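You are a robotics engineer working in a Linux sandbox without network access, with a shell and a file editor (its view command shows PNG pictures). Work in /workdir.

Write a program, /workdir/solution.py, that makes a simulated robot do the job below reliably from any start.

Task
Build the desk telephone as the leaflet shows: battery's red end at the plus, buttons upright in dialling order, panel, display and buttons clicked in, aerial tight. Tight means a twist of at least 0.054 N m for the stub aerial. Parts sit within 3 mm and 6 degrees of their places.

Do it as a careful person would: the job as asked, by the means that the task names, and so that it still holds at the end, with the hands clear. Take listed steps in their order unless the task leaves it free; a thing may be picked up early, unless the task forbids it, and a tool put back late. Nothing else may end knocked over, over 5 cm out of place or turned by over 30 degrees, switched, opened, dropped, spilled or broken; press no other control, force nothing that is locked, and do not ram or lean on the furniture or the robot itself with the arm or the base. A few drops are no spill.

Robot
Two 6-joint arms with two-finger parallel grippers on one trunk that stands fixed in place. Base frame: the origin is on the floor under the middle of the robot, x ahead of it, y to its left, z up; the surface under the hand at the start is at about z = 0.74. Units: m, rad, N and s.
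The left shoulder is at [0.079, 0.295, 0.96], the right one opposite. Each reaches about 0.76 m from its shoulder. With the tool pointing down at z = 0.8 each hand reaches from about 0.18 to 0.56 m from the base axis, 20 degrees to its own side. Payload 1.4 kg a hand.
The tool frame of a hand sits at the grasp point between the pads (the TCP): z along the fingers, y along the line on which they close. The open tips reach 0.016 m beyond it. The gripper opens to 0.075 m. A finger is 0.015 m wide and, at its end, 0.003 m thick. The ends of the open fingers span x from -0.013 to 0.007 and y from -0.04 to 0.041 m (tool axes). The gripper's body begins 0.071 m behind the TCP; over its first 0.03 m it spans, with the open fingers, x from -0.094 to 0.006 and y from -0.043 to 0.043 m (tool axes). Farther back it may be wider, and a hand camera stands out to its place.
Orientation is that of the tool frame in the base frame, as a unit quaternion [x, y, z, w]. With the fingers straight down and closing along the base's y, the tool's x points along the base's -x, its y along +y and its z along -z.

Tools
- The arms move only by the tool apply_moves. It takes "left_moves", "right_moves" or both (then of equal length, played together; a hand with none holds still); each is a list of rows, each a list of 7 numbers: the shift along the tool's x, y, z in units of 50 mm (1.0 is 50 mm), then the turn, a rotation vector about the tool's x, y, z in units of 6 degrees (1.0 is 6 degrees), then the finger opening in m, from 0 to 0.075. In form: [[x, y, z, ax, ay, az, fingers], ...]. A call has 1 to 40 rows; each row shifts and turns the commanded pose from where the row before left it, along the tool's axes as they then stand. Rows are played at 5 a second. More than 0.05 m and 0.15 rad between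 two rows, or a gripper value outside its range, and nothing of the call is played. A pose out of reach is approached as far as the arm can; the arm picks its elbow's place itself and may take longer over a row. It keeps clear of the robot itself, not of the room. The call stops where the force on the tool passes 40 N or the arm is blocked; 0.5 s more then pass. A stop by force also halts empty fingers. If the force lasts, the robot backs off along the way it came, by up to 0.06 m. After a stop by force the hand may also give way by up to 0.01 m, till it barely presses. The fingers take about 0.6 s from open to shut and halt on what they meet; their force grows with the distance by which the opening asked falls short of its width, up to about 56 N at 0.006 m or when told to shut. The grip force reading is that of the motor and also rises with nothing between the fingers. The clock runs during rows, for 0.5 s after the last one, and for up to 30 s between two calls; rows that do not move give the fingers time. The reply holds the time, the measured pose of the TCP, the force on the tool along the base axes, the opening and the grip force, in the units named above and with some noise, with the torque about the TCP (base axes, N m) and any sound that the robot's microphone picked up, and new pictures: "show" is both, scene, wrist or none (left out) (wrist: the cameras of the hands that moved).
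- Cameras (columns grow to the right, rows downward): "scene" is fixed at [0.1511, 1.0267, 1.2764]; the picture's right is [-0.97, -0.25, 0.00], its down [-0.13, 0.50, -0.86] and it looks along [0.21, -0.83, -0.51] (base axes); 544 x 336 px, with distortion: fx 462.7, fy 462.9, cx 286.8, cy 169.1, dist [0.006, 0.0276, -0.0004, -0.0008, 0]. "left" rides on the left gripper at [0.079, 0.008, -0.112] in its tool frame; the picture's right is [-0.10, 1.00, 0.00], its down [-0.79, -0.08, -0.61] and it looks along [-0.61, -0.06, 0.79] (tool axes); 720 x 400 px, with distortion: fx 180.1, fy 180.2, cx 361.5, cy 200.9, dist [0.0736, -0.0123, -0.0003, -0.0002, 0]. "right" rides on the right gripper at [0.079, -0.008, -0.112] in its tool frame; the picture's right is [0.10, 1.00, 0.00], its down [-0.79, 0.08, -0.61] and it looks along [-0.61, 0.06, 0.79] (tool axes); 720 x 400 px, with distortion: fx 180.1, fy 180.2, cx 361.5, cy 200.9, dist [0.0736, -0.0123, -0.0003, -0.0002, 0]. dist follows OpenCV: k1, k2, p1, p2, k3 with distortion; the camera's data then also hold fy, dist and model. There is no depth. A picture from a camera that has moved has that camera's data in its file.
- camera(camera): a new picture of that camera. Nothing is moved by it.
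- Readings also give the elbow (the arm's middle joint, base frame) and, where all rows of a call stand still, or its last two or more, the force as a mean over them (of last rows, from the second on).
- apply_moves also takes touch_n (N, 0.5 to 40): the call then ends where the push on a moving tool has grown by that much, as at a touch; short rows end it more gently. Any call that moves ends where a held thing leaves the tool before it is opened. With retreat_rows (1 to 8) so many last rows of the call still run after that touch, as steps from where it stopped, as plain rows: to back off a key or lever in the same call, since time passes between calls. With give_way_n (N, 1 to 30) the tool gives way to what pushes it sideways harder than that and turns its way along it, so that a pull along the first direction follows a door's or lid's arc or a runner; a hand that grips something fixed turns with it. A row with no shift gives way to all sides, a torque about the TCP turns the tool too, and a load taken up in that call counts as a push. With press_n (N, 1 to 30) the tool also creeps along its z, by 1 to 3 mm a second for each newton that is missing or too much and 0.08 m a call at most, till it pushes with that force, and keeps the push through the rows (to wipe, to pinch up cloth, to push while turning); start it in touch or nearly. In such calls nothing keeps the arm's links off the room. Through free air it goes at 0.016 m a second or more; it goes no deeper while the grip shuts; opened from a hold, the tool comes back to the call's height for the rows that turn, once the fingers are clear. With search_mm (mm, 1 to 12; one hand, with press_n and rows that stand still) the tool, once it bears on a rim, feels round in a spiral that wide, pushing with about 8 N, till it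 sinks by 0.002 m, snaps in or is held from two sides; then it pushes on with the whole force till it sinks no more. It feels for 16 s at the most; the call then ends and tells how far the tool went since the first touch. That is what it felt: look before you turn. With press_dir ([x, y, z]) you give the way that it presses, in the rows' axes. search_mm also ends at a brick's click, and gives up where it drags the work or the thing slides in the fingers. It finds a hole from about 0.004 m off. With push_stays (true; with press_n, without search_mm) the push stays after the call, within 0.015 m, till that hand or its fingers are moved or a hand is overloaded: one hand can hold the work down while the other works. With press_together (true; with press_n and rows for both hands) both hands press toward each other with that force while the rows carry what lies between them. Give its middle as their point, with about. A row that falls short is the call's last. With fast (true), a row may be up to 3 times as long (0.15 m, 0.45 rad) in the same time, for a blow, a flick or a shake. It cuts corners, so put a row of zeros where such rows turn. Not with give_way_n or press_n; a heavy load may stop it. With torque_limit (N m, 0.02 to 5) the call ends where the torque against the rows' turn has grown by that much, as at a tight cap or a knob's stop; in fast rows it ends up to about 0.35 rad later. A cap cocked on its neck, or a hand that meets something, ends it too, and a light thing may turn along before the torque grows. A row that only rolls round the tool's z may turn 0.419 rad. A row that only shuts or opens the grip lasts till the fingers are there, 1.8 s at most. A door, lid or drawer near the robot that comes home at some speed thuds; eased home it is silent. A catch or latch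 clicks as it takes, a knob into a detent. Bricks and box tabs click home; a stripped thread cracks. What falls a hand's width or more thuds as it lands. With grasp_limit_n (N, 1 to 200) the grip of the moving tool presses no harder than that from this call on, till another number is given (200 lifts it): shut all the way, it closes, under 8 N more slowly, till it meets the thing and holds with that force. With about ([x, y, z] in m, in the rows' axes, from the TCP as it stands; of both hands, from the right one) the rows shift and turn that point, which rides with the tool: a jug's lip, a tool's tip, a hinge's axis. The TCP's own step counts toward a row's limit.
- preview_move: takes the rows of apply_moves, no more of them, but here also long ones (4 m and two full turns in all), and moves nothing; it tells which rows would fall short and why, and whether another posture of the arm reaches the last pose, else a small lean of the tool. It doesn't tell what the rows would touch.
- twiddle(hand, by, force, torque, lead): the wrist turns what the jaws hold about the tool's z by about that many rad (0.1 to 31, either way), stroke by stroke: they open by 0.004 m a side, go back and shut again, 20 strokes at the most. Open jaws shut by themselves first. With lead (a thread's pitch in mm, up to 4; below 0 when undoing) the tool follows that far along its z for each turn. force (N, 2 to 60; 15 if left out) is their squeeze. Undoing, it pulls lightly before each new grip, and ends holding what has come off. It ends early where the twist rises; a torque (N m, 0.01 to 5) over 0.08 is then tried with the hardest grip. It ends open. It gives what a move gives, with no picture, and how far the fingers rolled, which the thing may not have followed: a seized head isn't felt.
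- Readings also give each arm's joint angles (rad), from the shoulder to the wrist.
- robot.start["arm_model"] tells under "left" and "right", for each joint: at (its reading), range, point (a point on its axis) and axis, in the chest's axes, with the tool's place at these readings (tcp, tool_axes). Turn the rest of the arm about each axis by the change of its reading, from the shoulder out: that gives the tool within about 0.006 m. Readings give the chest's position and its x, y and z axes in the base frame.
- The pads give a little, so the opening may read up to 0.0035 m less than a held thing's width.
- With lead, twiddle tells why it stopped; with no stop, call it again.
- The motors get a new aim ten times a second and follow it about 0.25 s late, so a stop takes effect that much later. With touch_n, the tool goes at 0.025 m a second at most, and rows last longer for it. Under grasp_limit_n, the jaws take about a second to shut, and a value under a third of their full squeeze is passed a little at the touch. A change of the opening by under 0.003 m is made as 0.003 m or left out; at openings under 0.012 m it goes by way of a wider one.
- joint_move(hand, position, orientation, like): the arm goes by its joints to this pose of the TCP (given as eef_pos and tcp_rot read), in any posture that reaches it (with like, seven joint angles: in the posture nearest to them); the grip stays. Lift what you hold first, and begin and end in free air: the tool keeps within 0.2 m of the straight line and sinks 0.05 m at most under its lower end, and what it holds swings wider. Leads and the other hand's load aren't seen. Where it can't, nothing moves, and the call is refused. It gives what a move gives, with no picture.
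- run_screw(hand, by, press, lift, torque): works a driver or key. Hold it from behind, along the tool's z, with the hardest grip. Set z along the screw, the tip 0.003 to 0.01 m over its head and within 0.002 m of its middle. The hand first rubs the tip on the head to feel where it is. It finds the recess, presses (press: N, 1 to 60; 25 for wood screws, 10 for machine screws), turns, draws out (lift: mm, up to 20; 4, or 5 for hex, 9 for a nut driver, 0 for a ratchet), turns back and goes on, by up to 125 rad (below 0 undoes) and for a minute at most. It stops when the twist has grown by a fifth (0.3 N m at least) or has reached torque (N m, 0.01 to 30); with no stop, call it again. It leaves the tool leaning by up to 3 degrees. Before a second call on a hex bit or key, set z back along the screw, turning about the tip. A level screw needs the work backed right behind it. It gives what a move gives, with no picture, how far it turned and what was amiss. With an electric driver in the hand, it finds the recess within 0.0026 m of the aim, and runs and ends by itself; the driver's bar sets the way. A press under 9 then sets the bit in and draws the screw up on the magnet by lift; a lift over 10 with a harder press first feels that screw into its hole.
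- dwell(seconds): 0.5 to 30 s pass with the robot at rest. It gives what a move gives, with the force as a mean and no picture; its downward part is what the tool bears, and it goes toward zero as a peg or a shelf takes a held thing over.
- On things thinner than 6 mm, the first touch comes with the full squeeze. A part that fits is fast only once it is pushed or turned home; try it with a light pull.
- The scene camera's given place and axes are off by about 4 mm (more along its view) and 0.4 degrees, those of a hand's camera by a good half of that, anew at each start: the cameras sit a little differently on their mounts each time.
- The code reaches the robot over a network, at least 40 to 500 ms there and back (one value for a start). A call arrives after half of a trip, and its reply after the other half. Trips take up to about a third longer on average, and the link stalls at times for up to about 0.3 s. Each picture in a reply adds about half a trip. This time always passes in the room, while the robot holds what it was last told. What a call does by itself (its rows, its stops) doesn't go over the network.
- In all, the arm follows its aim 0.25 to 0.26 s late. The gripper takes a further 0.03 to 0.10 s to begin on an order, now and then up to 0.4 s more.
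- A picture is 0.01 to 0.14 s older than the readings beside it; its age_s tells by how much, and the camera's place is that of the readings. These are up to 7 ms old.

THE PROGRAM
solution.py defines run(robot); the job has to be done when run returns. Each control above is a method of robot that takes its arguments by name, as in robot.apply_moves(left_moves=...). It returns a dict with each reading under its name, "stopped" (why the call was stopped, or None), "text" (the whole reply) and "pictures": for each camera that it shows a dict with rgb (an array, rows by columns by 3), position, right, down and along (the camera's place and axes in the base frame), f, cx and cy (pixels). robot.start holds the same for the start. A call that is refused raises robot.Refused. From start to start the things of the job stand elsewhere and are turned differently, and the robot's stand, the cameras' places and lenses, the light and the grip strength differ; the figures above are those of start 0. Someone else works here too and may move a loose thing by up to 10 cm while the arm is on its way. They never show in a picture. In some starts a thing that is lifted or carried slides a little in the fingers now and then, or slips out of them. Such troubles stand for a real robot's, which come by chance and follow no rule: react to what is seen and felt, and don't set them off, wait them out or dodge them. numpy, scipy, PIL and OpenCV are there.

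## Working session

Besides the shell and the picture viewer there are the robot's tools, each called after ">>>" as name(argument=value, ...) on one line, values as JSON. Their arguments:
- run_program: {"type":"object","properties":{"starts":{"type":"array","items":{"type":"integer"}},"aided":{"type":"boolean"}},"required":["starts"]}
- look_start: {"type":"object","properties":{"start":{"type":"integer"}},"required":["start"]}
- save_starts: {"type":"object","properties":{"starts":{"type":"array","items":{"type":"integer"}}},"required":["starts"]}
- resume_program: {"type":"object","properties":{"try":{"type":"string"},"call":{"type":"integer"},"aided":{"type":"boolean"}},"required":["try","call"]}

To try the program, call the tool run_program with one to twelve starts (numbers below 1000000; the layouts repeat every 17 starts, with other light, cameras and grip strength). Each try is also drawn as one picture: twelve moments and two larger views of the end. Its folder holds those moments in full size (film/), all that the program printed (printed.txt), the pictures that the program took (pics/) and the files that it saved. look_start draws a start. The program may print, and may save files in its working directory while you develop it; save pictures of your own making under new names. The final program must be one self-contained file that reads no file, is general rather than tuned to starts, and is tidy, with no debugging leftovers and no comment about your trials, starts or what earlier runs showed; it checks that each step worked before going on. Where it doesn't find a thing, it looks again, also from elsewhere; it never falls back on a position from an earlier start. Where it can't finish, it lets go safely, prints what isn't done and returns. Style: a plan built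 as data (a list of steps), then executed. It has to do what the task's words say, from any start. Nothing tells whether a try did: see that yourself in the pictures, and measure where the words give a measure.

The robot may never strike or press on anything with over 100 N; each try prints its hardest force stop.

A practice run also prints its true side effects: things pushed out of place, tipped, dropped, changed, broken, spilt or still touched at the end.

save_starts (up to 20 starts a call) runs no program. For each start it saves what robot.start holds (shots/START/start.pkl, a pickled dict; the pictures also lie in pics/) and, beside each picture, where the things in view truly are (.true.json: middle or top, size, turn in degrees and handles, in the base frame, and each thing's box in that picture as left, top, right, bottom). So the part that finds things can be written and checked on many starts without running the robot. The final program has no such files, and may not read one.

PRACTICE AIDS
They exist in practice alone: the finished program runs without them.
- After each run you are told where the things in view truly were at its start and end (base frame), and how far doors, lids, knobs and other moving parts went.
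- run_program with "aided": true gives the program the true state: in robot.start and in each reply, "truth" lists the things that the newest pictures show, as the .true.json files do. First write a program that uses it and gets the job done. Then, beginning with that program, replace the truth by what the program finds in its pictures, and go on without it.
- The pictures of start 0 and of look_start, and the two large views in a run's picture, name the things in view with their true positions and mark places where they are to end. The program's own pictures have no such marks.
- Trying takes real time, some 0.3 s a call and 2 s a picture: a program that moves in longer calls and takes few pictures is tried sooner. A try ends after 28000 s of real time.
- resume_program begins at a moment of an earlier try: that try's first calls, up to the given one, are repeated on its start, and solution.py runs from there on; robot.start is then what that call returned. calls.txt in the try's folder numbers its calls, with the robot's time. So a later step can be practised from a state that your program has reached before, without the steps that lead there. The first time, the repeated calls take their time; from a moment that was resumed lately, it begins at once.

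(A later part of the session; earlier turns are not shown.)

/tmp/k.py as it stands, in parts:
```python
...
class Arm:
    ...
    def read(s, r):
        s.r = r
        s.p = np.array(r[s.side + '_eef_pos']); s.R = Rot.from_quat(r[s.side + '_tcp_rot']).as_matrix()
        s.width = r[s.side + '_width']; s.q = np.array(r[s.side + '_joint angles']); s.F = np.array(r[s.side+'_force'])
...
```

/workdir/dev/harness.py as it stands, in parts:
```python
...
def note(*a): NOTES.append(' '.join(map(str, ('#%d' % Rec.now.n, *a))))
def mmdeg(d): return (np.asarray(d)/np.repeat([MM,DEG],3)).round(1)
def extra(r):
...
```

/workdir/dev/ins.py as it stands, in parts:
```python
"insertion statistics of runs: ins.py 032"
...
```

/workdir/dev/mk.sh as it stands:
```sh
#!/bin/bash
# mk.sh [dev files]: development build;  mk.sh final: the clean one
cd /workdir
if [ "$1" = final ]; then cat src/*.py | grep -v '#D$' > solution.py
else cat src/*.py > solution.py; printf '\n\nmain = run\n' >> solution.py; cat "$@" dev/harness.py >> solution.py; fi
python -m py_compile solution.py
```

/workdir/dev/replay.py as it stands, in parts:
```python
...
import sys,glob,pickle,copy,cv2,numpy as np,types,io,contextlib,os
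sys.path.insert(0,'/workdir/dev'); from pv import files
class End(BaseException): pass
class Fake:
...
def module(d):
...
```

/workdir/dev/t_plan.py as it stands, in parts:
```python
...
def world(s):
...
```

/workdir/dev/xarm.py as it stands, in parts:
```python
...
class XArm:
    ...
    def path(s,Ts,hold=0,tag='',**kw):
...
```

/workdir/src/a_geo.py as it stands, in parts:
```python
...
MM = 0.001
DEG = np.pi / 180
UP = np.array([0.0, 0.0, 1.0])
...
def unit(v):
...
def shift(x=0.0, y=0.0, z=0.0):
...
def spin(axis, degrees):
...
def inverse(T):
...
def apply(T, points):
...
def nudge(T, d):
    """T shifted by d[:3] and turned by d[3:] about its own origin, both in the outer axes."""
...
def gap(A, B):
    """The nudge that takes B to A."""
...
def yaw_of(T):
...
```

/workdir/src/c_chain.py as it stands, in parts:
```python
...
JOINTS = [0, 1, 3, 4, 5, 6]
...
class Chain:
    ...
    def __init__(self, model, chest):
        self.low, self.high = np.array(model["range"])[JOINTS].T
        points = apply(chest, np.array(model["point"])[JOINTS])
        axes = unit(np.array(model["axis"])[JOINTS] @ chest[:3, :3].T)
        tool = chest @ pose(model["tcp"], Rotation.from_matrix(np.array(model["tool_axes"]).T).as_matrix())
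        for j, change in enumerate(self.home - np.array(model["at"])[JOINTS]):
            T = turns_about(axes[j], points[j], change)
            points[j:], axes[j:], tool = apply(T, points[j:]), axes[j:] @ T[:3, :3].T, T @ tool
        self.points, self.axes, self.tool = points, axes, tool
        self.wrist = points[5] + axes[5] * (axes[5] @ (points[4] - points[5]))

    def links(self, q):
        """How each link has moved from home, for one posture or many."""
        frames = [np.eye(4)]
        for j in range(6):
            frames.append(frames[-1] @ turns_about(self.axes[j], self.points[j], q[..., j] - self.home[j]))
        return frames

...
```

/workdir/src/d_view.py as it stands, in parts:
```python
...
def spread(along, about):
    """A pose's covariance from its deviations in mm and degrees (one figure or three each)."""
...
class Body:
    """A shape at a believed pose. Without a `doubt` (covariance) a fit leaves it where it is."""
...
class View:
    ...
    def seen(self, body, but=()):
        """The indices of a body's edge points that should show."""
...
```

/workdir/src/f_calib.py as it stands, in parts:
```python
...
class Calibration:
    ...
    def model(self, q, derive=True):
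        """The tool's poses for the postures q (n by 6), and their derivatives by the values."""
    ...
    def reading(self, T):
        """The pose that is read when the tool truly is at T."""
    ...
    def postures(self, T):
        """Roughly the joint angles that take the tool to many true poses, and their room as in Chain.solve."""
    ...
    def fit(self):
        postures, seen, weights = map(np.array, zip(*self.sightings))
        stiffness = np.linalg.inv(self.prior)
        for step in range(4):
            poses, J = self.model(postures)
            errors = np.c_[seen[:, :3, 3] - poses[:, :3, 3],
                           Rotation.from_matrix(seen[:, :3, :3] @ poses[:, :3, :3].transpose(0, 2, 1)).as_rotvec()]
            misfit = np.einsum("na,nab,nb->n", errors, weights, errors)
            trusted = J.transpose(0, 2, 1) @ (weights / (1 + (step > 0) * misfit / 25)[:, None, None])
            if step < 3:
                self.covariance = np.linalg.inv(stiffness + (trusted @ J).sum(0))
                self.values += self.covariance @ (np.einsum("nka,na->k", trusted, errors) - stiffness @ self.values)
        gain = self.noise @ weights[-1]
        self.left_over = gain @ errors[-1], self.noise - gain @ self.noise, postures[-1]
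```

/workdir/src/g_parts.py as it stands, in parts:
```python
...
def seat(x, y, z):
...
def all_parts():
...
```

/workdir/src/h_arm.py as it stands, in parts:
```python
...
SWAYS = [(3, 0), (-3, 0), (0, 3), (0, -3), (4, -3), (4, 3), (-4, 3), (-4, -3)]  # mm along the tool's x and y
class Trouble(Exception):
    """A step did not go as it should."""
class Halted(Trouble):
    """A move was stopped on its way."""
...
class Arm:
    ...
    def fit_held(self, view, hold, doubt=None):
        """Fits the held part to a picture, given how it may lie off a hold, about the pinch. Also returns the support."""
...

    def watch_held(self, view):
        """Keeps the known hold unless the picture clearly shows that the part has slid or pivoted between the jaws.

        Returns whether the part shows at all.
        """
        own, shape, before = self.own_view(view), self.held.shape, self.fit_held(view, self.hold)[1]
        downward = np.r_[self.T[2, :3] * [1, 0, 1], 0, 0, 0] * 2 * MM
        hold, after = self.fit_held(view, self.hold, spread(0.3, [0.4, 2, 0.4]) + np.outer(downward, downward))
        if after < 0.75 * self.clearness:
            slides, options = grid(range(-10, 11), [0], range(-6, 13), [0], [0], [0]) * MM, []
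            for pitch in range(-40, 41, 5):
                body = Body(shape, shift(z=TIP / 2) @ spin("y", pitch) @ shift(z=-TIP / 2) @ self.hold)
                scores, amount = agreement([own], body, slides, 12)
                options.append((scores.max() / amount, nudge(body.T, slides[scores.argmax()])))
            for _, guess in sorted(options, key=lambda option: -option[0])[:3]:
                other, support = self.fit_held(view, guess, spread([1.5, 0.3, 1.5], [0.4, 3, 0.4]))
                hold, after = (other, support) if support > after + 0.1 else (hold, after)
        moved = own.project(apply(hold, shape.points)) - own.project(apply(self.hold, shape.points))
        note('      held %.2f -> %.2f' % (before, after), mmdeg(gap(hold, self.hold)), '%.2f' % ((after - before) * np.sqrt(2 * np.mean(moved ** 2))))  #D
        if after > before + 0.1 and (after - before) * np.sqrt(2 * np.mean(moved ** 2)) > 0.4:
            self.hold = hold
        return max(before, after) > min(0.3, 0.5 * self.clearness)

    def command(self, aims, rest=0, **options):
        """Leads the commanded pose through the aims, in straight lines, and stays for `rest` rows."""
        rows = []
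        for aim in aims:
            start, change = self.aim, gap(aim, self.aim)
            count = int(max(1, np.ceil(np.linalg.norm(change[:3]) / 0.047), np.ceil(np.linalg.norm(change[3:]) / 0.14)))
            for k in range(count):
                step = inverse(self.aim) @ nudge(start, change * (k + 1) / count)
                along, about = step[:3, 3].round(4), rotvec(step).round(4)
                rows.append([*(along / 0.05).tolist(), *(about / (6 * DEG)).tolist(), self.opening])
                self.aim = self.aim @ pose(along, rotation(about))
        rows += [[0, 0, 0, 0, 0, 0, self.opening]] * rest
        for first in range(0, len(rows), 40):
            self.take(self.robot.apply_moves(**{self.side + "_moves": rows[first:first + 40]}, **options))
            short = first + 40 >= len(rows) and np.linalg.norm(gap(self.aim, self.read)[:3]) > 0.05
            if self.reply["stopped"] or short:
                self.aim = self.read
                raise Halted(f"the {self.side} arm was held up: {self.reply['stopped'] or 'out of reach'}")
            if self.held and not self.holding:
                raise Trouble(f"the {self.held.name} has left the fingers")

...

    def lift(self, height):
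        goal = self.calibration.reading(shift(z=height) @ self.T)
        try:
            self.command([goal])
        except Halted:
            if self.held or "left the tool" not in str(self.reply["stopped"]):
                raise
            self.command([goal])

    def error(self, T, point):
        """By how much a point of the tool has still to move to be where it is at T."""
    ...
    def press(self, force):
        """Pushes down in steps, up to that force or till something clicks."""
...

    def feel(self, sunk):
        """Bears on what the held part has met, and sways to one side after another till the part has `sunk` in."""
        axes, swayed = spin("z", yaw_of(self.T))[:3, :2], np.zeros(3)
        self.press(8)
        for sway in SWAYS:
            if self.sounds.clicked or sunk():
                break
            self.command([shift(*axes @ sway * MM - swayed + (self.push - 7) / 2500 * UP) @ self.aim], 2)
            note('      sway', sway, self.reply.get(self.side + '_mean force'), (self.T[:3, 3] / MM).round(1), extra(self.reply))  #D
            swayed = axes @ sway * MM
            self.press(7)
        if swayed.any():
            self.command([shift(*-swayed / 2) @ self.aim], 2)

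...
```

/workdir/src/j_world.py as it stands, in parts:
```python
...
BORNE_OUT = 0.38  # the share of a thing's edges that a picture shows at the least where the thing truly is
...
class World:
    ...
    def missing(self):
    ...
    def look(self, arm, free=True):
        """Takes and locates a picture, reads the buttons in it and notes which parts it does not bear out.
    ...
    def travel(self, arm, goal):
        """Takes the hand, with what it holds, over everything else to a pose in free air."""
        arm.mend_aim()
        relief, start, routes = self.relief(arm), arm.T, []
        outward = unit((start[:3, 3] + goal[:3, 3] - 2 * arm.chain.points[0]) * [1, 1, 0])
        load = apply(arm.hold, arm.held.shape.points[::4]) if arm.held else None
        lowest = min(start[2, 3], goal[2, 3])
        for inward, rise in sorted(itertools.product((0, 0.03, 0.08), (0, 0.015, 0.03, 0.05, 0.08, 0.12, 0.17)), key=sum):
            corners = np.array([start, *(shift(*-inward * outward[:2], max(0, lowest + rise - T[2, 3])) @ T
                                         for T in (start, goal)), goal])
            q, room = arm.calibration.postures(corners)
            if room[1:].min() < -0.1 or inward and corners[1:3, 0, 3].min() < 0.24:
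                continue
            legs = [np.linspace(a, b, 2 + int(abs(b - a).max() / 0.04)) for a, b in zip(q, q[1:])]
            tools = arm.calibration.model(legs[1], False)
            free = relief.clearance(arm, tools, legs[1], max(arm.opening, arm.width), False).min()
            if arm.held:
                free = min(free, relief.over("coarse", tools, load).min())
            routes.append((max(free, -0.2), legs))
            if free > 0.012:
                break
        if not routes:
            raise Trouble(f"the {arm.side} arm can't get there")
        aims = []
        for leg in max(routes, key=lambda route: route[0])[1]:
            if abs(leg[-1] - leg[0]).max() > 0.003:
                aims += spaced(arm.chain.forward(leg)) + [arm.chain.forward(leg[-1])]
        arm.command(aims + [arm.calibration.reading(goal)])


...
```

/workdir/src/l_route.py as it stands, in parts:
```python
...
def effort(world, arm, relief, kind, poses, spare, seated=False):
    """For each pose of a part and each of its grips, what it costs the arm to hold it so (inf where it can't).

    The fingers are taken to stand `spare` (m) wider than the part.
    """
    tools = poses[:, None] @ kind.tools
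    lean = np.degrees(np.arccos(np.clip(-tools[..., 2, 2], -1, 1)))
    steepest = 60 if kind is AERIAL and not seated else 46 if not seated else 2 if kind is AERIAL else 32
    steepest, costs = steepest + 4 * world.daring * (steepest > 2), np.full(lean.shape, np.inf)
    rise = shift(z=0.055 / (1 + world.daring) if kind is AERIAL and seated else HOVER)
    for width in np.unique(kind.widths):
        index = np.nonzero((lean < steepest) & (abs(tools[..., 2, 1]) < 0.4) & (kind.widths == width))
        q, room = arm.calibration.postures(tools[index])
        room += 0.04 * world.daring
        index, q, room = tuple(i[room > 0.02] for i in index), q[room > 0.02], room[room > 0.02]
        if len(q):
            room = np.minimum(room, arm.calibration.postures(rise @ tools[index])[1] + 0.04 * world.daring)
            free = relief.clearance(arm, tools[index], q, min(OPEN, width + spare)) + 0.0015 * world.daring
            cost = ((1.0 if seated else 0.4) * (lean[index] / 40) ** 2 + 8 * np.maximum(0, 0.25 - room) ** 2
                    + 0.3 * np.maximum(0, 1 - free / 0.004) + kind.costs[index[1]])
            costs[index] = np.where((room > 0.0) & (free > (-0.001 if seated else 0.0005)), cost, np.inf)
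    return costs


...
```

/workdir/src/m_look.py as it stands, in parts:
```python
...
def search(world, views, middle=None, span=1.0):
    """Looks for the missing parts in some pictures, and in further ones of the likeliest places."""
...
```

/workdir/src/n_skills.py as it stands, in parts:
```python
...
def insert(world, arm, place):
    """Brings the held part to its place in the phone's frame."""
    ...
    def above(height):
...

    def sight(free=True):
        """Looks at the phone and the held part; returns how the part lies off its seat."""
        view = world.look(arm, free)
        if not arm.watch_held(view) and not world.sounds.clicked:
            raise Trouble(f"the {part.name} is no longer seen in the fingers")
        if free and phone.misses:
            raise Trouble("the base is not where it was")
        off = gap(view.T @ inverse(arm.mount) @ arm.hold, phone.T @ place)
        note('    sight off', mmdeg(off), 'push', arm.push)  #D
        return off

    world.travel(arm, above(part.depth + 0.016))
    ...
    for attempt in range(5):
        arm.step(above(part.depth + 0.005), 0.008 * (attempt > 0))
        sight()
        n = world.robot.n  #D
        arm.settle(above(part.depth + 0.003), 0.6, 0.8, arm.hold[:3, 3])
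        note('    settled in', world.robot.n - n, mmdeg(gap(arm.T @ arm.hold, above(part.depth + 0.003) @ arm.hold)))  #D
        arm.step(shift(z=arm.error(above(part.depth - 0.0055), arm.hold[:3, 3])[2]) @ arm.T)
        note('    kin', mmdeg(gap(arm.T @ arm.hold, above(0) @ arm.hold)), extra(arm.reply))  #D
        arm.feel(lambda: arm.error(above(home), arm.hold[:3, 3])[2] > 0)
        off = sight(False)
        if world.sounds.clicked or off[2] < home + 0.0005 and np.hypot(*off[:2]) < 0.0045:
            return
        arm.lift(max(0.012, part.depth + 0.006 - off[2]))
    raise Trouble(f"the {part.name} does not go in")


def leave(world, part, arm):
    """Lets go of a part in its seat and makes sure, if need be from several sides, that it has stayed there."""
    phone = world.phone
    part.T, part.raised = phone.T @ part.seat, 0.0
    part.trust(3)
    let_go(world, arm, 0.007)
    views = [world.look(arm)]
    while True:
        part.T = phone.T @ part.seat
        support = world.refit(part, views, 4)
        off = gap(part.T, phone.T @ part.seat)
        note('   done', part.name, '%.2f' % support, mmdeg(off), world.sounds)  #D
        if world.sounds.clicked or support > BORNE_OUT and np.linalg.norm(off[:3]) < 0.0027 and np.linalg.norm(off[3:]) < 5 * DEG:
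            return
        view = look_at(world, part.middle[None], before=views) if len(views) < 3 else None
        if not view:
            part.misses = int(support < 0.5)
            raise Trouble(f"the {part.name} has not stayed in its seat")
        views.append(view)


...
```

```bash
cd /workdir; dev/save.sh 2>/dev/null; python - <<'E'
import re
def sub(f,a,b,n=1):
    s=open('src/'+f).read(); assert s.count(a)==n,(f,a,s.count(a)); open('src/'+f,'w').write(s.replace(a,b))
sub('c_chain.py','''        self.low, self.high = np.array(model["range"])[JOINTS].T
''','''        self.low, self.high = self.range = np.array(model["range"])[JOINTS].T
''')
sub('c_chain.py','''    def links(self, q):''','''    def narrow(self, offsets):
        """Takes in that the joints truly stand so far (rad) beyond their readings, and so meet their stops earlier."""
        self.low, self.high = self.range - [np.minimum(offsets, 0), np.maximum(offsets, 0)]

    def links(self, q):''')
sub('f_calib.py','''        gain = self.noise @ weights[-1]
''','''        self.chain.narrow((self.values[:36].reshape(6, 6)[:, 3:] * self.chain.axes).sum(1))
        gain = self.noise @ weights[-1]
''')
sub('h_arm.py','''            short = first + 40 >= len(rows) and np.linalg.norm(gap(self.aim, self.read)[:3]) > 0.05
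            if self.reply["stopped"] or short:
                self.aim = self.read
                raise Halted(f"the {self.side} arm was held up: {self.reply['stopped'] or 'out of reach'}")
''','''            short, missing = any("out of reach" in key for key in self.reply), gap(self.aim, self.read)
            far = np.linalg.norm(missing[:3]) > 0.025 or np.linalg.norm(missing[3:]) > 7 * DEG
            if self.reply["stopped"] or short:
                note('   SHORT', mmdeg(missing), extra(self.reply))  #D
                self.aim = self.read
                if self.reply["stopped"] or far or first + 40 < len(rows):
                    raise Halted(f"the {self.side} arm was held up: {self.reply['stopped'] or 'out of reach'}")
''')
sub('h_arm.py','''    def lift(self, height):
        goal = self.calibration.reading(shift(z=height) @ self.T)
''','''    def within_reach(self, T):
        """T, or where the arm has no room for that, T with the tool leaning a little to or from the shoulder."""
        sideways = unit(np.cross(UP, T[:3, 3] - self.chain.points[0]))
        poses = np.array([nudge(T, np.r_[0, 0, 0, lean * DEG * sideways]) for lean in (0, -2, 2, -4, 4, -7, 7, -11, 11)])
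        return poses[np.minimum(self.calibration.postures(poses)[1], 0.03).argmax()]

    def lift(self, height):
        goal = self.calibration.reading(self.within_reach(shift(z=height) @ self.T))
''')
sub('h_arm.py','''    def watch_held(self, view):
        """Keeps the known hold unless the picture clearly shows that the part has slid or pivoted between the jaws.

        Returns whether the part shows at all.
        """''','''    def watch_held(self, view, widely=True):
        """Keeps the known hold unless the picture clearly shows that the part has slid or pivoted between the jaws.

        Only `widely` is it sought far from that hold. Returns whether the part shows at all.
        """''')
sub('h_arm.py','''        if after < 0.75 * self.clearness:''','''        if widely and after < 0.75 * self.clearness:''')
sub('h_arm.py','''                other, support = self.fit_held(view, guess, spread([1.5, 0.3, 1.5], [0.4, 3, 0.4]))
''','''                other, support = self.fit_held(view, guess, spread([1.5, 0.3, 1.5], [0.4, 3, 0.4]))
                support *= min(1.0, len(own.seen(Body(shape, other))) / max(1, len(own.seen(Body(shape, self.hold)))))
''')
sub('h_arm.py','''    def feel(self, sunk):
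        """Bears on what the held part has met, and sways to one side after another till the part has `sunk` in."""
        axes, swayed = spin("z", yaw_of(self.T))[:3, :2], np.zeros(3)
        self.press(8)
        for sway in SWAYS:
            if self.sounds.clicked or sunk():
                break
            self.command([shift(*axes @ sway * MM - swayed + (self.push - 7) / 2500 * UP) @ self.aim], 2)
            note('      sway', sway, self.reply.get(self.side + '_mean force'), (self.T[:3, 3] / MM).round(1), extra(self.reply))  #D
            swayed = axes @ sway * MM
            self.press(7)
''','''    def feel(self, seat, is_in):
        """Bears on what the held part has met, and sways toward its seat and then to one side after another, till
        its offset from the seat says that it `is_in`."""
        def offset():
            return (self.T @ self.hold - seat)[:3, 3]

        self.press(8)
        homeward, swayed = -offset() * [1, 1, 0], np.zeros(3)
        sways = apply(spin("z", yaw_of(self.T)), np.c_[SWAYS, np.zeros(len(SWAYS))] * MM)
        for sway in (unit(homeward) * min(np.linalg.norm(homeward) + 0.003, 0.006), *sways):
            if self.sounds.clicked or is_in(offset()):
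                break
            self.command([shift(*sway - swayed + (self.push - 7) / 2500 * UP) @ self.aim], 2)
            note('      sway', sway / MM, self.reply.get(self.side + '_mean force'), (offset() / MM).round(1), extra(self.reply))  #D
            swayed = sway
            self.press(7)
''')
sub('j_world.py','''            corners = np.array([start, *(shift(*-inward * outward[:2], max(0, lowest + rise - T[2, 3])) @ T
                                         for T in (start, goal)), goal])
''','''            tops = [shift(*-inward * outward[:2], max(0, lowest + rise - T[2, 3])) @ T for T in (start, goal)]
            corners = np.array([start, *map(arm.within_reach, tops), goal])
''')
sub('j_world.py','''            if room[1:].min() < -0.1 or inward and corners[1:3, 0, 3].min() < 0.24:''','''            if room[1:3].min() < -0.02 or room[3] < -0.1 or inward and corners[1:3, 0, 3].min() < 0.24:''')
sub('l_route.py','''np.where((room > 0.0) & ''','''np.where((room > 0.01) & ''')
sub('n_skills.py','''    def sight(free=True):
        """Looks at the phone and the held part; returns how the part lies off its seat."""
        view = world.look(arm, free)
        if not arm.watch_held(view) and not world.sounds.clicked:
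            raise Trouble(f"the {part.name} is no longer seen in the fingers")
        if free and phone.misses:
            raise Trouble("the base is not where it was")
        off = gap(view.T @ inverse(arm.mount) @ arm.hold, phone.T @ place)
        note('    sight off', mmdeg(off), 'push', arm.push)  #D
        return off
''','''    def is_in(off, slack=0.0):
        return (off[2] < min(home + slack, part.depth - 0.0015)
                and np.hypot(*off[:2]) < np.clip(part.depth - off[2] - 0.001, 0.002, 0.0045))

    def sight():
        if not arm.watch_held(world.look(arm)):
            raise Trouble(f"the {part.name} is no longer seen in the fingers")
        if phone.misses:
            raise Trouble("the base is not where it was")
        note('    sight off', mmdeg(gap(arm.T @ arm.hold, phone.T @ place)), 'push', arm.push)  #D
''')
sub('n_skills.py','''        arm.feel(lambda: arm.error(above(home), arm.hold[:3, 3])[2] > 0)
        off = sight(False)
        if world.sounds.clicked or off[2] < home + 0.0005 and np.hypot(*off[:2]) < 0.0045:
            return
        arm.lift(max(0.012, part.depth + 0.006 - off[2]))
''','''        arm.feel(phone.T @ place, is_in)
        if world.sounds.clicked:
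            return
        view, hold = world.look(arm, False), arm.hold
        arm.watch_held(view, attempt % 2 == 0)
        off = gap(view.T @ inverse(arm.mount) @ arm.hold, phone.T @ place)
        note('    sight off', mmdeg(off), 'push', arm.push)  #D
        if world.sounds.clicked or is_in(off, 0.0005 + 0.0007 * attempt):
            return
        arm.hold = hold
        arm.lift(max(0.012, part.depth + 0.006 - off[2]))
''')
sub('n_skills.py','''        off = gap(part.T, phone.T @ part.seat)
        note('   done', part.name, '%.2f' % support, mmdeg(off), world.sounds)  #D
        if world.sounds.clicked or support > BORNE_OUT and np.linalg.norm(off[:3]) < 0.0027 and np.linalg.norm(off[3:]) < 5 * DEG:
            return
''','''        off = displacement(part.shape, part.T, phone.T @ part.seat)
        note('   done', part.name, '%.2f' % support, mmdeg(gap(part.T, phone.T @ part.seat)), '%.1f' % (off / MM), world.sounds)  #D
        if world.sounds.clicked or support > BORNE_OUT and off < 0.0027:
            return
''')
E
grep -h " done " runs/03[234]*/notes.txt | grep -v "snap\|click" | awk '{print $3}' | sort | uniq -c
python - <<'E'
import sys,glob,re,numpy as np
sys.path.insert(0,'/workdir/dev')
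from replay import *
m=module('/workdir'); P=m.all_parts()
out=[]
for f in sorted(glob.glob('/workdir/runs/03[234]*/notes.txt')):
    for l in open(f):
        g=re.search(r'done (.*?) (\d\.\d\d) \[(.*?)\] (.*)',l)
        if g and 'snap' not in g.group(4) and 'click' not in g.group(4):
            d=np.array(g.group(3).split(),float)*np.repeat([1e-3,np.pi/180],3); p=P[g.group(1)].shape.points
            mv=m.apply(m.nudge(np.eye(4),d),p)-p
            out.append((np.sqrt((mv**2).sum(1).mean())*1e3,f[-22:-10],l.split()[0],g.group(1),g.group(2),g.group(3)))
for o in sorted(out)[-32:]: print('%.1f'%o[0],*o[1:])
E
```

```text
     15 aerial
     20 battery
     16 board
     14 button
     12 display
     13 handset
     15 panel
     30 speaker
2.2 034_start120 #367 button 3 0.72 -0.5 -2.3  1.  -3.4  2.8 -0.3
2.5 032_start106 #203 display 0.72  1.5  1.5 -1.2  0.2 -0.  -1.1
2.7 032_start102 #88 speaker 0.66  0.9  1.3  2.1 -1.2 -0.6  1.5
2.7 033_start111 #72 speaker 0.69  1.   1.5  2.  -1.1 -1.3  1.1
2.8 032_start107 #64 speaker 0.68  1.   2.   1.7  2.  -1.2 -3.9
2.9 034_start115 #165 panel 0.44 -0.2  1.4  1.5  2.3 -0.3  0.2
2.9 034_start118 #913 handset 0.73  1.2  2.4 -0.3 -0.4  0.3 -0.2
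3.0 034_start115 #53 speaker 0.68  0.8  1.   2.5 -1.6  1.9 -0.5
3.0 033_start112 #67 speaker 0.75  1.3  1.1  2.3 -0.9  1.2  0.3
3.1 034_start115 #78 battery 0.69  0.5 -1.  -2.3  3.6  2.2 -1.3
3.1 032_start106 #259 display 0.76 -2.8 -0.1 -0.6 -0.4 -1.  -0.9
3.3 033_start114 #67 speaker 0.68  1.7  2.2  2.1  3.6 -1.4  2. 
3.4 034_start121 #67 speaker 0.73  1.7  1.   2.6 -0.4  1.2  1.4
3.4 034_start117 #73 speaker 0.73  2.1  1.6  2.2  0.1 -3.3  3. 
3.4 034_start118 #67 speaker 0.68  1.4  1.2  2.7 -0.8  1.4  0.8
3.5 033_start113 #67 speaker 0.73  1.   1.8  2.7 -1.1  0.8  2. 
3.6 033_start109 #65 speaker 0.71  1.2  1.5  2.8 -1.1  2.   1.3
3.7 033_start110 #113 battery 0.77  0.7  2.7  2.6  2.1  0.3 -0. 
3.9 034_start115 #214 panel 0.52 -0.1  3.5  1.2  2.3 -0.4  0.1
4.0 034_start115 #132 panel 0.52 -0.2  3.5  1.3  2.3 -0.4  0.2
4.0 032_start106 #263 display 0.58 -4.   0.2  1.3  1.4  1.5 -0.7
4.0 032_start106 #261 display 0.61 -3.9 -0.3  1.2 -0.6  0.4 -0.5
4.0 034_start115 #163 panel 0.52 -0.4  3.6  1.2  2.3 -0.5  0.1
4.0 032_start103 #65 speaker 0.71  1.7  1.4  3.2 -1.2  1.6  1.6
4.2 034_start115 #136 panel 0.50 -0.2  3.8  1.3  2.3 -0.3 -0. 
4.3 034_start115 #134 panel 0.51 -0.   3.9  1.4  2.4 -0.5  0. 
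4.4 034_start115 #216 panel 0.50 -0.2  4.2  1.2  2.1 -0.5  0.1
4.5 034_start115 #218 panel 0.51 -0.2  4.1  1.4  2.3 -0.3 -0. 
4.8 033_start109 #100 battery 0.72  3.1  1.8  3.4  2.8 -3.2  0.2
4.9 033_start111 #202 display 0.58 1.2 0.6 2.1 0.2 6.7 1.9
5.1 033_start111 #198 display 0.81  1.1 -0.9  4.3 -1.1  3.7  0.5
7.1 033_start111 #200 display 0.88 -0.2 -0.   5.3 -4.6  8.6  0.4
```

```bash
cd /workdir; python - <<'E'
def sub(f,a,b,n=1):
    s=open('src/'+f).read(); assert s.count(a)==n,(f,a,s.count(a)); open('src/'+f,'w').write(s.replace(a,b))
sub('n_skills.py','''        off = displacement(part.shape, part.T, phone.T @ part.seat)
''','''        off = np.sqrt(3 * np.mean(apply(part.T - phone.T @ part.seat, part.shape.points) ** 2))
''')
E
dev/mk.sh; python dev/ins.py 033 034 | python -c "
import sys,re,numpy as np
D=dict(speaker=4,battery=4,board=7,panel=4.4,display=10,button=7,aerial=5.5,handset=8)
for l in sys.stdin:
    if not l.startswith(' '): n=l.split()[0]; d=D[n]; print(l.strip()); continue
    if 'mean' in l: print(l.rstrip()); continue
    k,o=[np.array(x.split(),float) for x in re.findall(r'\[(.*?)\]',l)]
    h=min(d-2.2,3); old=o[2]<h+.5 and np.hypot(*o[:2])<4.5; new=o[2]<min(h+.5,d-1.5) and np.hypot(*o[:2])<np.clip(d-o[2]-1,2,4.5)
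    if old!=new or not old: print(l.rstrip(),old,new)
"
```

```text
speaker 13 repeat 1
   mean [ 0.4  0.5  0.4  0.1 -0.1 -0.1] sd [0.8 1.1 2.4 0.4 0.3 0.4]
      120 #83 1 [-0.1  0.2  0.1] [ 2.9  3.9  8.6 -1.   0.6 -0.4] False False
battery 12 repeat 0
   mean [ 0.1 -0.1 -0.2 -0.1  0.2 -0. ] sd [0.4 0.2 1.1 0.5 1.3 0.3]
board 11 repeat 0
   mean [ 0.   0.1 -0.4  0.1 -0.1 -0.1] sd [0.3 0.3 0.5 0.2 0.2 0.3]
panel 15 repeat 1
   mean [ 0.   0.9  0.9  0.1 -0.1 -0.2] sd [0.9 1.6 0.6 0.4 0.3 0.2]
      115 #125 1 [0.7 2.1 1.6] [ 0.4  2.5  1.9  0.3 -0.6 -0.5] True False
      115 #156 1 [0.6 1.9 1.7] [ 0.5  2.7  2.1 -0.1 -0.4 -0.3] True False
      115 #207 1 [0.7 1.4 1.8] [ 0.4  2.6  1.1  0.1 -0.4 -0.4] True False
      116 #137 1 [-2.8  4.   3. ] [-3.1  5.4  1.8  0.8  0.5 -0.4] False False
display 12 repeat 0
   mean [-0.2 -0.2  0.7 -0.1 -0.1  0. ] sd [0.4 0.3 0.4 0.3 0.5 0.2]
button 143 repeat 9
   mean [ 0.2  0.2  0.2  0.8 -0.1 -0. ] sd [0.5 1.  2.1 4.9 1.2 0.3]
      110 #297 1 [ 0.3 -0.8  2.9] [ 0.1  0.5  3.6 -0.4 -0.  -0.5] False False
      110 #399 1 [1.5 1.2 4.9] [ 0.3  0.4  4.9 -0.  -0.2  0. ] False False
      112 #381 1 [-0.4 -0.8  6.4] [ 0.6  0.4  7.6  0.7 -0.  -0.4] False False
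      112 #396 2 [-1.1  0.7  6.1] [-0.8  1.1  7.   0.5  0.3  0.9] False False
      112 #412 3 [-1.3  0.8  5.5] [-0.5  2.3  6.2  0.8  0.1 -0. ] False False
      117 #347 1 [-0.2 -0.4  2.9] [ 0.   5.5  6.4 -6.3 -0.1  0.5] False False
      118 #653 1 [ 0.  -0.1  4.2] [ 1.8  7.4 10.2 33.6 -9.2  0.2] False False
      120 #469 1 [-0.4 -1.2  4.2] [-0.8 -0.8  4.1 -0.1  0.5 -0.4] False False
      120 #478 2 [-0.4 -1.2  3.8] [-0.4 -0.9  4.3  0.  -0.2  0. ] False False
      120 #486 3 [-0.8 -1.3  3.6] [-0.6 -0.9  4.2 -0.6 -0.   0.1] False False
      120 #497 4 [-0.2  0.5  3.3] [ 0.2  0.8  4.9 -0.  -0.4  0.1] False False
aerial 11 repeat 1
   mean [-0.1 -0.   2.  -0.1  0.1  0.1] sd [0.4 0.7 1.2 0.4 0.2 0.5]
      121 #749 1 [-1.7  0.4  4.3] [-0.8  1.8  5.6  0.9  0.7 -0.3] False False
handset 14 repeat 4
   mean [-0.6  0.7  1.3  0.1  0.1  0.1] sd [1.3 0.8 0.8 0.2 0.3 0.2]
```

>>> run_program(starts=[122,124,126,127,128,129])

```text
start 122: the program ran to its end; ended at 2492 s after 1061 calls; force stops 0; side effects: none; picture: runs/035_start122/film.png
truly, at the start (base frame, m): telephone base middle [0.507, 0.075, 0.758], turned 158.0 degrees; phone cell pack middle [0.521, 0.404, 0.752], turned -23.0 degrees; round loudspeaker middle [0.44, 0.477, 0.753], turned -159.0 degrees; main circuit board middle [0.648, -0.125, 0.759], turned -90.0 degrees; cordless handset middle [0.619, 0.472, 0.764], turned -19.0 degrees; keypad panel middle [0.515, 0.28, 0.758], turned -90.0 degrees; display unit middle [0.659, -0.239, 0.755], turned -96.0 degrees; number one button middle [0.428, -0.218, 0.753], turned -85.0 degrees; number two button middle [0.531, -0.124, 0.753], turned 75.0 degrees; number three button middle [0.408, -0.132, 0.754], turned -91.0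 degrees; number four button middle [0.542, -0.23, 0.753], turned -115.0 degrees; number five button middle [0.46, -0.132, 0.754], turned -97.0 degrees; number six button middle [0.586, -0.082, 0.753], turned 174.0 degrees; call button middle [0.46, -0.08, 0.754], turned -87.0 degrees; number seven button middle [0.512, -0.184, 0.754], turned -96.0 degrees; number eight button middle [0.343, -0.003, 0.75], turned 164.0 degrees
truly, at the end (base frame, m): telephone base middle [0.454, 0.106, 0.758], turned 179.0 degrees; cordless handset middle [0.52, 0.104, 0.78], turned 179.0 degrees; keypad panel middle [0.425, 0.107, 0.778], turned 179.0 degrees; display unit middle [0.437, 0.047, 0.789], turned 179.0 degrees; number one button middle [0.474, 0.092, 0.781], turned 179.0 degrees; number two button middle [0.442, 0.093, 0.781], turned 179.0 degrees; number three button middle [0.41, 0.093, 0.781], turned 179.0 degrees; number four button middle [0.475, 0.119, 0.781], turned 179.0 degrees; number five button middle [0.443, 0.12, 0.781], turned 179.0 degrees; number six button middle [0.411, 0.12, 0.781], turned 179.0 degrees; call button middle [0.378, 0.094, 0.781], turned 179.0 degrees; number seven button middle [0.475, 0.146, 0.781], turned 179.0 degrees; number eight button middle [0.443, 0.147, 0.781], turned 179.0 degrees; number nine button middle [0.411, 0.147, 0.781], turned 179.0 degrees; star button middle [0.476, 0.173, 0.781], turned 179.0 degrees; number zero button middle [0.444, 0.174, 0.781], turned 179.0 degrees
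Trouble on the way to fit the panel: the panel has not stayed in its seat.
Looking for the display.
Trouble on the way to lay the handset in its cradle: the fingers missed the handset.
Trouble on the way to lay the handset in its cradle: the fingers missed the handset.
Trouble on the way to lay the handset in its cradle: the fingers missed the handset.
Trouble on the way to lay the handset in its cradle: the fingers missed the handset.
Looking for the handset.
The telephone is built.
calls 1061 cpu 245 MB 773

start 124: the program ran to its end; ended at 1995 s after 996 calls; force stops 2, the hardest at 54 N; side effects: none; picture: runs/035_start124/film.png
truly, at the start (base frame, m): telephone base middle [0.49, 0.085, 0.758], turned -2.0 degrees; phone cell pack middle [0.379, 0.391, 0.752], turned -25.0 degrees; round loudspeaker middle [0.328, 0.477, 0.753], turned -16.0 degrees; main circuit board middle [0.545, -0.139, 0.759], turned -90.0 degrees; cordless handset middle [0.265, 0.356, 0.764], turned -175.0 degrees; keypad panel middle [0.411, 0.266, 0.758], turned -90.0 degrees; display unit middle [0.351, -0.322, 0.755], turned -18.0 degrees; number one button middle [0.305, -0.25, 0.754], turned -94.0 degrees; number two button middle [0.409, -0.146, 0.754], turned -86.0 degrees; number three button middle [0.314, -0.176, 0.753], turned 26.0 degrees; number four button middle [0.452, -0.227, 0.753], turned 120.0 degrees; number five button middle [0.379, -0.148, 0.753], turned 103.0 degrees; number six button middle [0.472, -0.077, 0.753], turned 111.0 degrees; call button middle [0.385, -0.057, 0.753], turned 37.0 degrees; number seven button middle [0.409, -0.198, 0.754], turned -96.0 degrees; number eight button middle [0.253, -0.055,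 0.753], turned -89.0 degrees
truly, at the end (base frame, m): telephone base middle [0.354, 0.056, 0.758], turned -94.0 degrees; cordless handset middle [0.357, 0.122, 0.78], turned 86.0 degrees; keypad panel middle [0.352, 0.027, 0.778], turned -94.0 degrees; display unit middle [0.413, 0.037, 0.789], turned -94.0 degrees; number one button middle [0.369, 0.076, 0.781], turned -94.0 degrees; number two button middle [0.367, 0.044, 0.781], turned -94.0 degrees; number three button middle [0.365, 0.012, 0.781], turned -93.0 degrees; number four button middle [0.342, 0.077, 0.781], turned -94.0 degrees; number five button middle [0.34, 0.045, 0.781], turned -93.0 degrees; number six button middle [0.338, 0.013, 0.781], turned -93.0 degrees; call button middle [0.363, -0.02, 0.781], turned -94.0 degrees; number seven button middle [0.315, 0.079, 0.781], turned -93.0 degrees; number eight button middle [0.313, 0.047, 0.781], turned -94.0 degrees; number nine button middle [0.311, 0.015, 0.781], turned -94.0 degrees; star button middle [0.288, 0.081, 0.781], turned -93.0 degrees; number zero button middle [0.286, 0.049, 0.781], turned -93.0 degrees
Trouble on the way to fit the display: the display is not where it was.
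Looking for the display.
Looking for the button 5.
Looking for the button 8.
Trouble on the way to fit button 9: the right arm was held up: stopped in row 3 (right hand): the force on the tool passed its limit at 41 N (the readings are from after the stop); the commanded pose is now the measured one.
Trouble on the way to fit button 9: the right arm was held up: stopped in row 3 (right hand): the force on the tool passed its limit at 54 N (the readings are from after the stop); the commanded pose is now the measured one.
Looking for the button 9.
The telephone is built.
calls 996 cpu 273 MB 905

start 126: the program ran to its end; ended at 2100 s after 928 calls; force stops 0; side effects: none; picture: runs/035_start126/film.png
truly, at the start (base frame, m): telephone base middle [0.465, 0.03, 0.758], turned -90.0 degrees; phone cell pack middle [0.353, 0.434, 0.752], turned 21.0 degrees; round loudspeaker middle [0.321, 0.265, 0.753], turned 138.0 degrees; main circuit board middle [0.598, -0.175, 0.759], turned -90.0 degrees; cordless handset middle [0.585, 0.386, 0.764], turned 40.0 degrees; keypad panel middle [0.465, 0.23, 0.758], turned -90.0 degrees; display unit middle [0.384, -0.387, 0.755], turned 102.0 degrees; number one button middle [0.358, -0.286, 0.754], turned -94.0 degrees; number two button middle [0.448, -0.191, 0.753], turned -43.0 degrees; number three button middle [0.361, -0.2, 0.753], turned 95.0 degrees; number four button middle [0.496, -0.261, 0.753], turned 149.0 degrees; number five button middle [0.41, -0.182, 0.754], turned -97.0 degrees; number six button middle [0.519, -0.115, 0.753], turned 15.0 degrees; call button middle [0.384, -0.135, 0.753], turned 172.0 degrees; number seven button middle [0.488, -0.219, 0.753], turned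 172.0 degrees; number eight button middle [0.306, -0.047, 0.753], turned -41.0 degrees
truly, at the end (base frame, m): telephone base middle [0.433, -0.004, 0.758], turned -134.0 degrees; cordless handset middle [0.479, 0.044, 0.78], turned 46.0 degrees; keypad panel middle [0.413, -0.025, 0.778], turned -134.0 degrees; display unit middle [0.466, -0.056, 0.789], turned -134.0 degrees; number one button middle [0.458, 0.002, 0.781], turned -134.0 degrees; number two button middle [0.436, -0.021, 0.781], turned -134.0 degrees; number three button middle [0.413, -0.044, 0.781], turned -134.0 degrees; number four button middle [0.438, 0.02, 0.781], turned -134.0 degrees; number five button middle [0.416, -0.003, 0.781], turned -134.0 degrees; number six button middle [0.394, -0.026, 0.781], turned -134.0 degrees; call button middle [0.391, -0.068, 0.781], turned -134.0 degrees; number seven button middle [0.419, 0.039, 0.781], turned -134.0 degrees; number eight button middle [0.397, 0.016, 0.781], turned -134.0 degrees; number nine button middle [0.375, -0.007, 0.781], turned -134.0 degrees; star button middle [0.399, 0.058, 0.781], turned -134.0 degrees; number zero button middle [0.377, 0.035, 0.781], turned -133.0 degrees
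Trouble on the way to fit button call: the button call sits badly in the fingers.
Trouble on the way to fit button call: the button call sits badly in the fingers.
Looking for the base.
Trouble on the way to fit button 3: the button 3 is not where it was.
Looking for the button 3.
The telephone is built.
calls 928 cpu 247 MB 800

start 127: the program ran to its end; ended at 1972 s after 995 calls; force stops 0; side effects: none; picture: runs/035_start127/film.png
truly, at the start (base frame, m): telephone base middle [0.44, -0.032, 0.758], turned -176.0 degrees; phone cell pack middle [0.395, 0.295, 0.752], turned -51.0 degrees; round loudspeaker middle [0.495, 0.417, 0.751], turned 0.0 degrees; main circuit board middle [0.648, -0.225, 0.759], turned -90.0 degrees; cordless handset middle [0.515, 0.298, 0.764], turned -90.0 degrees; keypad panel middle [0.515, 0.18, 0.758], turned -90.0 degrees; display unit middle [0.625, -0.35, 0.755], turned -75.0 degrees; number one button middle [0.408, -0.336, 0.754], turned -94.0 degrees; number two button middle [0.512, -0.232, 0.754], turned -86.0 degrees; number three button middle [0.424, -0.22, 0.753], turned -33.0 degrees; number four button middle [0.546, -0.328, 0.753], turned 2.0 degrees; number five button middle [0.46, -0.232, 0.754], turned -97.0 degrees; number six button middle [0.589, -0.149, 0.753], turned -163.0 degrees; call button middle [0.46, -0.18, 0.754], turned -87.0 degrees; number seven button middle [0.5, -0.28, 0.753], turned 111.0 degrees; number eight button middle [0.362, -0.177, 0.753], turned -82.0 degrees
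truly, at the end (base frame, m): telephone base middle [0.435, -0.028, 0.758], turned -180.0 degrees; cordless handset middle [0.501, -0.028, 0.78], turned -180.0 degrees; keypad panel middle [0.406, -0.028, 0.778], turned -180.0 degrees; display unit middle [0.42, -0.088, 0.789], turned -180.0 degrees; number one button middle [0.456, -0.042, 0.781], turned -180.0 degrees; number two button middle [0.424, -0.042, 0.781], turned -180.0 degrees; number three button middle [0.392, -0.042, 0.781], turned -180.0 degrees; number four button middle [0.456, -0.015, 0.781], turned -180.0 degrees; number five button middle [0.424, -0.015, 0.781], turned -180.0 degrees; number six button middle [0.392, -0.015, 0.781], turned -180.0 degrees; call button middle [0.36, -0.042, 0.781], turned 180.0 degrees; number seven button middle [0.455, 0.012, 0.781], turned -180.0 degrees; number eight button middle [0.423, 0.012, 0.781], turned 180.0 degrees; number nine button middle [0.391, 0.012, 0.781], turned 180.0 degrees; star button middle [0.455, 0.039, 0.781], turned -179.0 degrees; number zero button middle [0.423, 0.039, 0.781], turned 179.0 degrees
Trouble on the way to fit the speaker: the speaker sits badly in the fingers.
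Trouble on the way to fit the speaker: the fingers missed the speaker.
Trouble on the way to fit the speaker: the left arm was held up: stopped in row 4 (left hand): the held thing left the tool; the commanded pose is now the measured one.
Trouble on the way to fit the speaker: the fingers missed the speaker.
Trouble on the way to fit the battery: the fingers missed the battery.
Trouble on the way to fit the battery: the fingers missed the battery.
Looking for the battery.
Looking for the display.
Looking for the aerial.
Trouble on the way to fit button *: the fingers missed the button *.
Trouble on the way to fit button *: the fingers missed the button *.
The telephone is built.
calls 995 cpu 195 MB 663

start 128: the program ran to its end; ended at 1777 s after 886 calls; force stops 0; side effects: none; picture: runs/035_start128/film.png
truly, at the start (base frame, m): telephone base middle [0.402, 0.018, 0.758], turned -174.0 degrees; phone cell pack middle [0.42, 0.43, 0.752], turned 89.0 degrees; round loudspeaker middle [0.312, 0.471, 0.751], turned -34.0 degrees; main circuit board middle [0.598, -0.175, 0.759], turned -90.0 degrees; cordless handset middle [0.465, 0.348, 0.764], turned -90.0 degrees; keypad panel middle [0.465, 0.23, 0.758], turned -90.0 degrees; display unit middle [0.599, -0.399, 0.755], turned 71.0 degrees; number one button middle [0.375, -0.274, 0.753], turned -61.0 degrees; number two button middle [0.462, -0.182, 0.754], turned -86.0 degrees; number three button middle [0.358, -0.182, 0.754], turned -91.0 degrees; number four button middle [0.462, -0.286, 0.754], turned -89.0 degrees; number five button middle [0.41, -0.182, 0.754], turned -97.0 degrees; number six button middle [0.535, -0.156, 0.753], turned 40.0 degrees; call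 button middle [0.423, -0.106, 0.753], turned -170.0 degrees; number seven button middle [0.462, -0.234, 0.754], turned -96.0 degrees; number eight button middle [0.322, -0.153, 0.753], turned 119.0 degrees
truly, at the end (base frame, m): telephone base middle [0.411, 0.041, 0.758], turned 172.0 degrees; cordless handset middle [0.476, 0.032, 0.78], turned 172.0 degrees; keypad panel middle [0.382, 0.045, 0.778], turned 172.0 degrees; display unit middle [0.387, -0.017, 0.789], turned 172.0 degrees; number one button middle [0.43, 0.024, 0.781], turned 171.0 degrees; number two button middle [0.398, 0.028, 0.781], turned 172.0 degrees; number three button middle [0.366, 0.033, 0.781], turned 172.0 degrees; number four button middle [0.434, 0.05, 0.781], turned 172.0 degrees; number five button middle [0.402, 0.055, 0.781], turned 172.0 degrees; number six button middle [0.37, 0.06, 0.781], turned 172.0 degrees; call button middle [0.335, 0.038, 0.781], turned 172.0 degrees; number seven button middle [0.438, 0.077, 0.781], turned 172.0 degrees; number eight button middle [0.406, 0.082, 0.781], turned 172.0 degrees; number nine button middle [0.374, 0.086, 0.781], turned 172.0 degrees; star button middle [0.441, 0.104, 0.781], turned 172.0 degrees; number zero button middle [0.41, 0.108, 0.781], turned 172.0 degrees
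Trouble on the way to fit the board: the right arm can't reach there.
Trouble on the way to fit the display: the right arm can't reach there.
Looking for the display.
The telephone is built.
calls 886 cpu 200 MB 745

start 129: the program ran to its end; ended at 2171 s after 925 calls; force stops 0; side effects: none; picture: runs/035_start129/film.png
truly, at the start (base frame, m): telephone base middle [0.537, 0.127, 0.758], turned -156.0 degrees; phone cell pack middle [0.344, 0.19, 0.752], turned -86.0 degrees; round loudspeaker middle [0.36, 0.52, 0.753], turned 74.0 degrees; main circuit board middle [0.598, -0.075, 0.759], turned -90.0 degrees; cordless handset middle [0.539, 0.538, 0.762], turned 12.0 degrees; keypad panel middle [0.465, 0.33, 0.758], turned -90.0 degrees; display unit middle [0.569, -0.279, 0.755], turned -39.0 degrees; number one button middle [0.348, -0.175, 0.753], turned -110.0 degrees; number two button middle [0.462, -0.082, 0.754], turned -86.0 degrees; number three button middle [0.358, -0.082, 0.754], turned -91.0 degrees; number four button middle [0.474, -0.212, 0.753], turned 77.0 degrees; number five button middle [0.41, -0.082, 0.754], turned -97.0 degrees; number six button middle [0.514, -0.03, 0.754], turned -82.0 degrees; call button middle [0.396, -0.027, 0.753], turned 70.0 degrees; number seven button middle [0.462, -0.134, 0.754], turned -96.0 degrees; number eight button middle [0.313, -0.062, 0.753], turned 121.0 degrees
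truly, at the end (base frame, m): telephone base middle [0.479, 0.159, 0.758], turned -179.0 degrees; cordless handset middle [0.545, 0.16, 0.78], turned -179.0 degrees; keypad panel middle [0.45, 0.159, 0.778], turned -179.0 degrees; display unit middle [0.465, 0.099, 0.789], turned -179.0 degrees; number one button middle [0.5, 0.146, 0.781], turned -179.0 degrees; number two button middle [0.468, 0.145, 0.781], turned -179.0 degrees; number three button middle [0.436, 0.144, 0.781], turned -179.0 degrees; number four button middle [0.499, 0.173, 0.781], turned -179.0 degrees; number five button middle [0.467, 0.172, 0.781], turned -179.0 degrees; number six button middle [0.436, 0.171, 0.781], turned -180.0 degrees; call button middle [0.404, 0.144, 0.781], turned -178.0 degrees; number seven button middle [0.499, 0.2, 0.781], turned -179.0 degrees; number eight button middle [0.467, 0.199, 0.781], turned -179.0 degrees; number nine button middle [0.435, 0.198, 0.781], turned -179.0 degrees; star button middle [0.499, 0.227, 0.781], turned -179.0 degrees; number zero button middle [0.467, 0.226, 0.781], turned -179.0 degrees
Looking for the button 3.
Trouble on the way to fit button 0: the right arm was held up: stopped in row 18 (right hand): the held thing left the tool; the commanded pose is now the measured one.
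Looking for the button 0.
The telephone is built.
calls 925 cpu 219 MB 876
```

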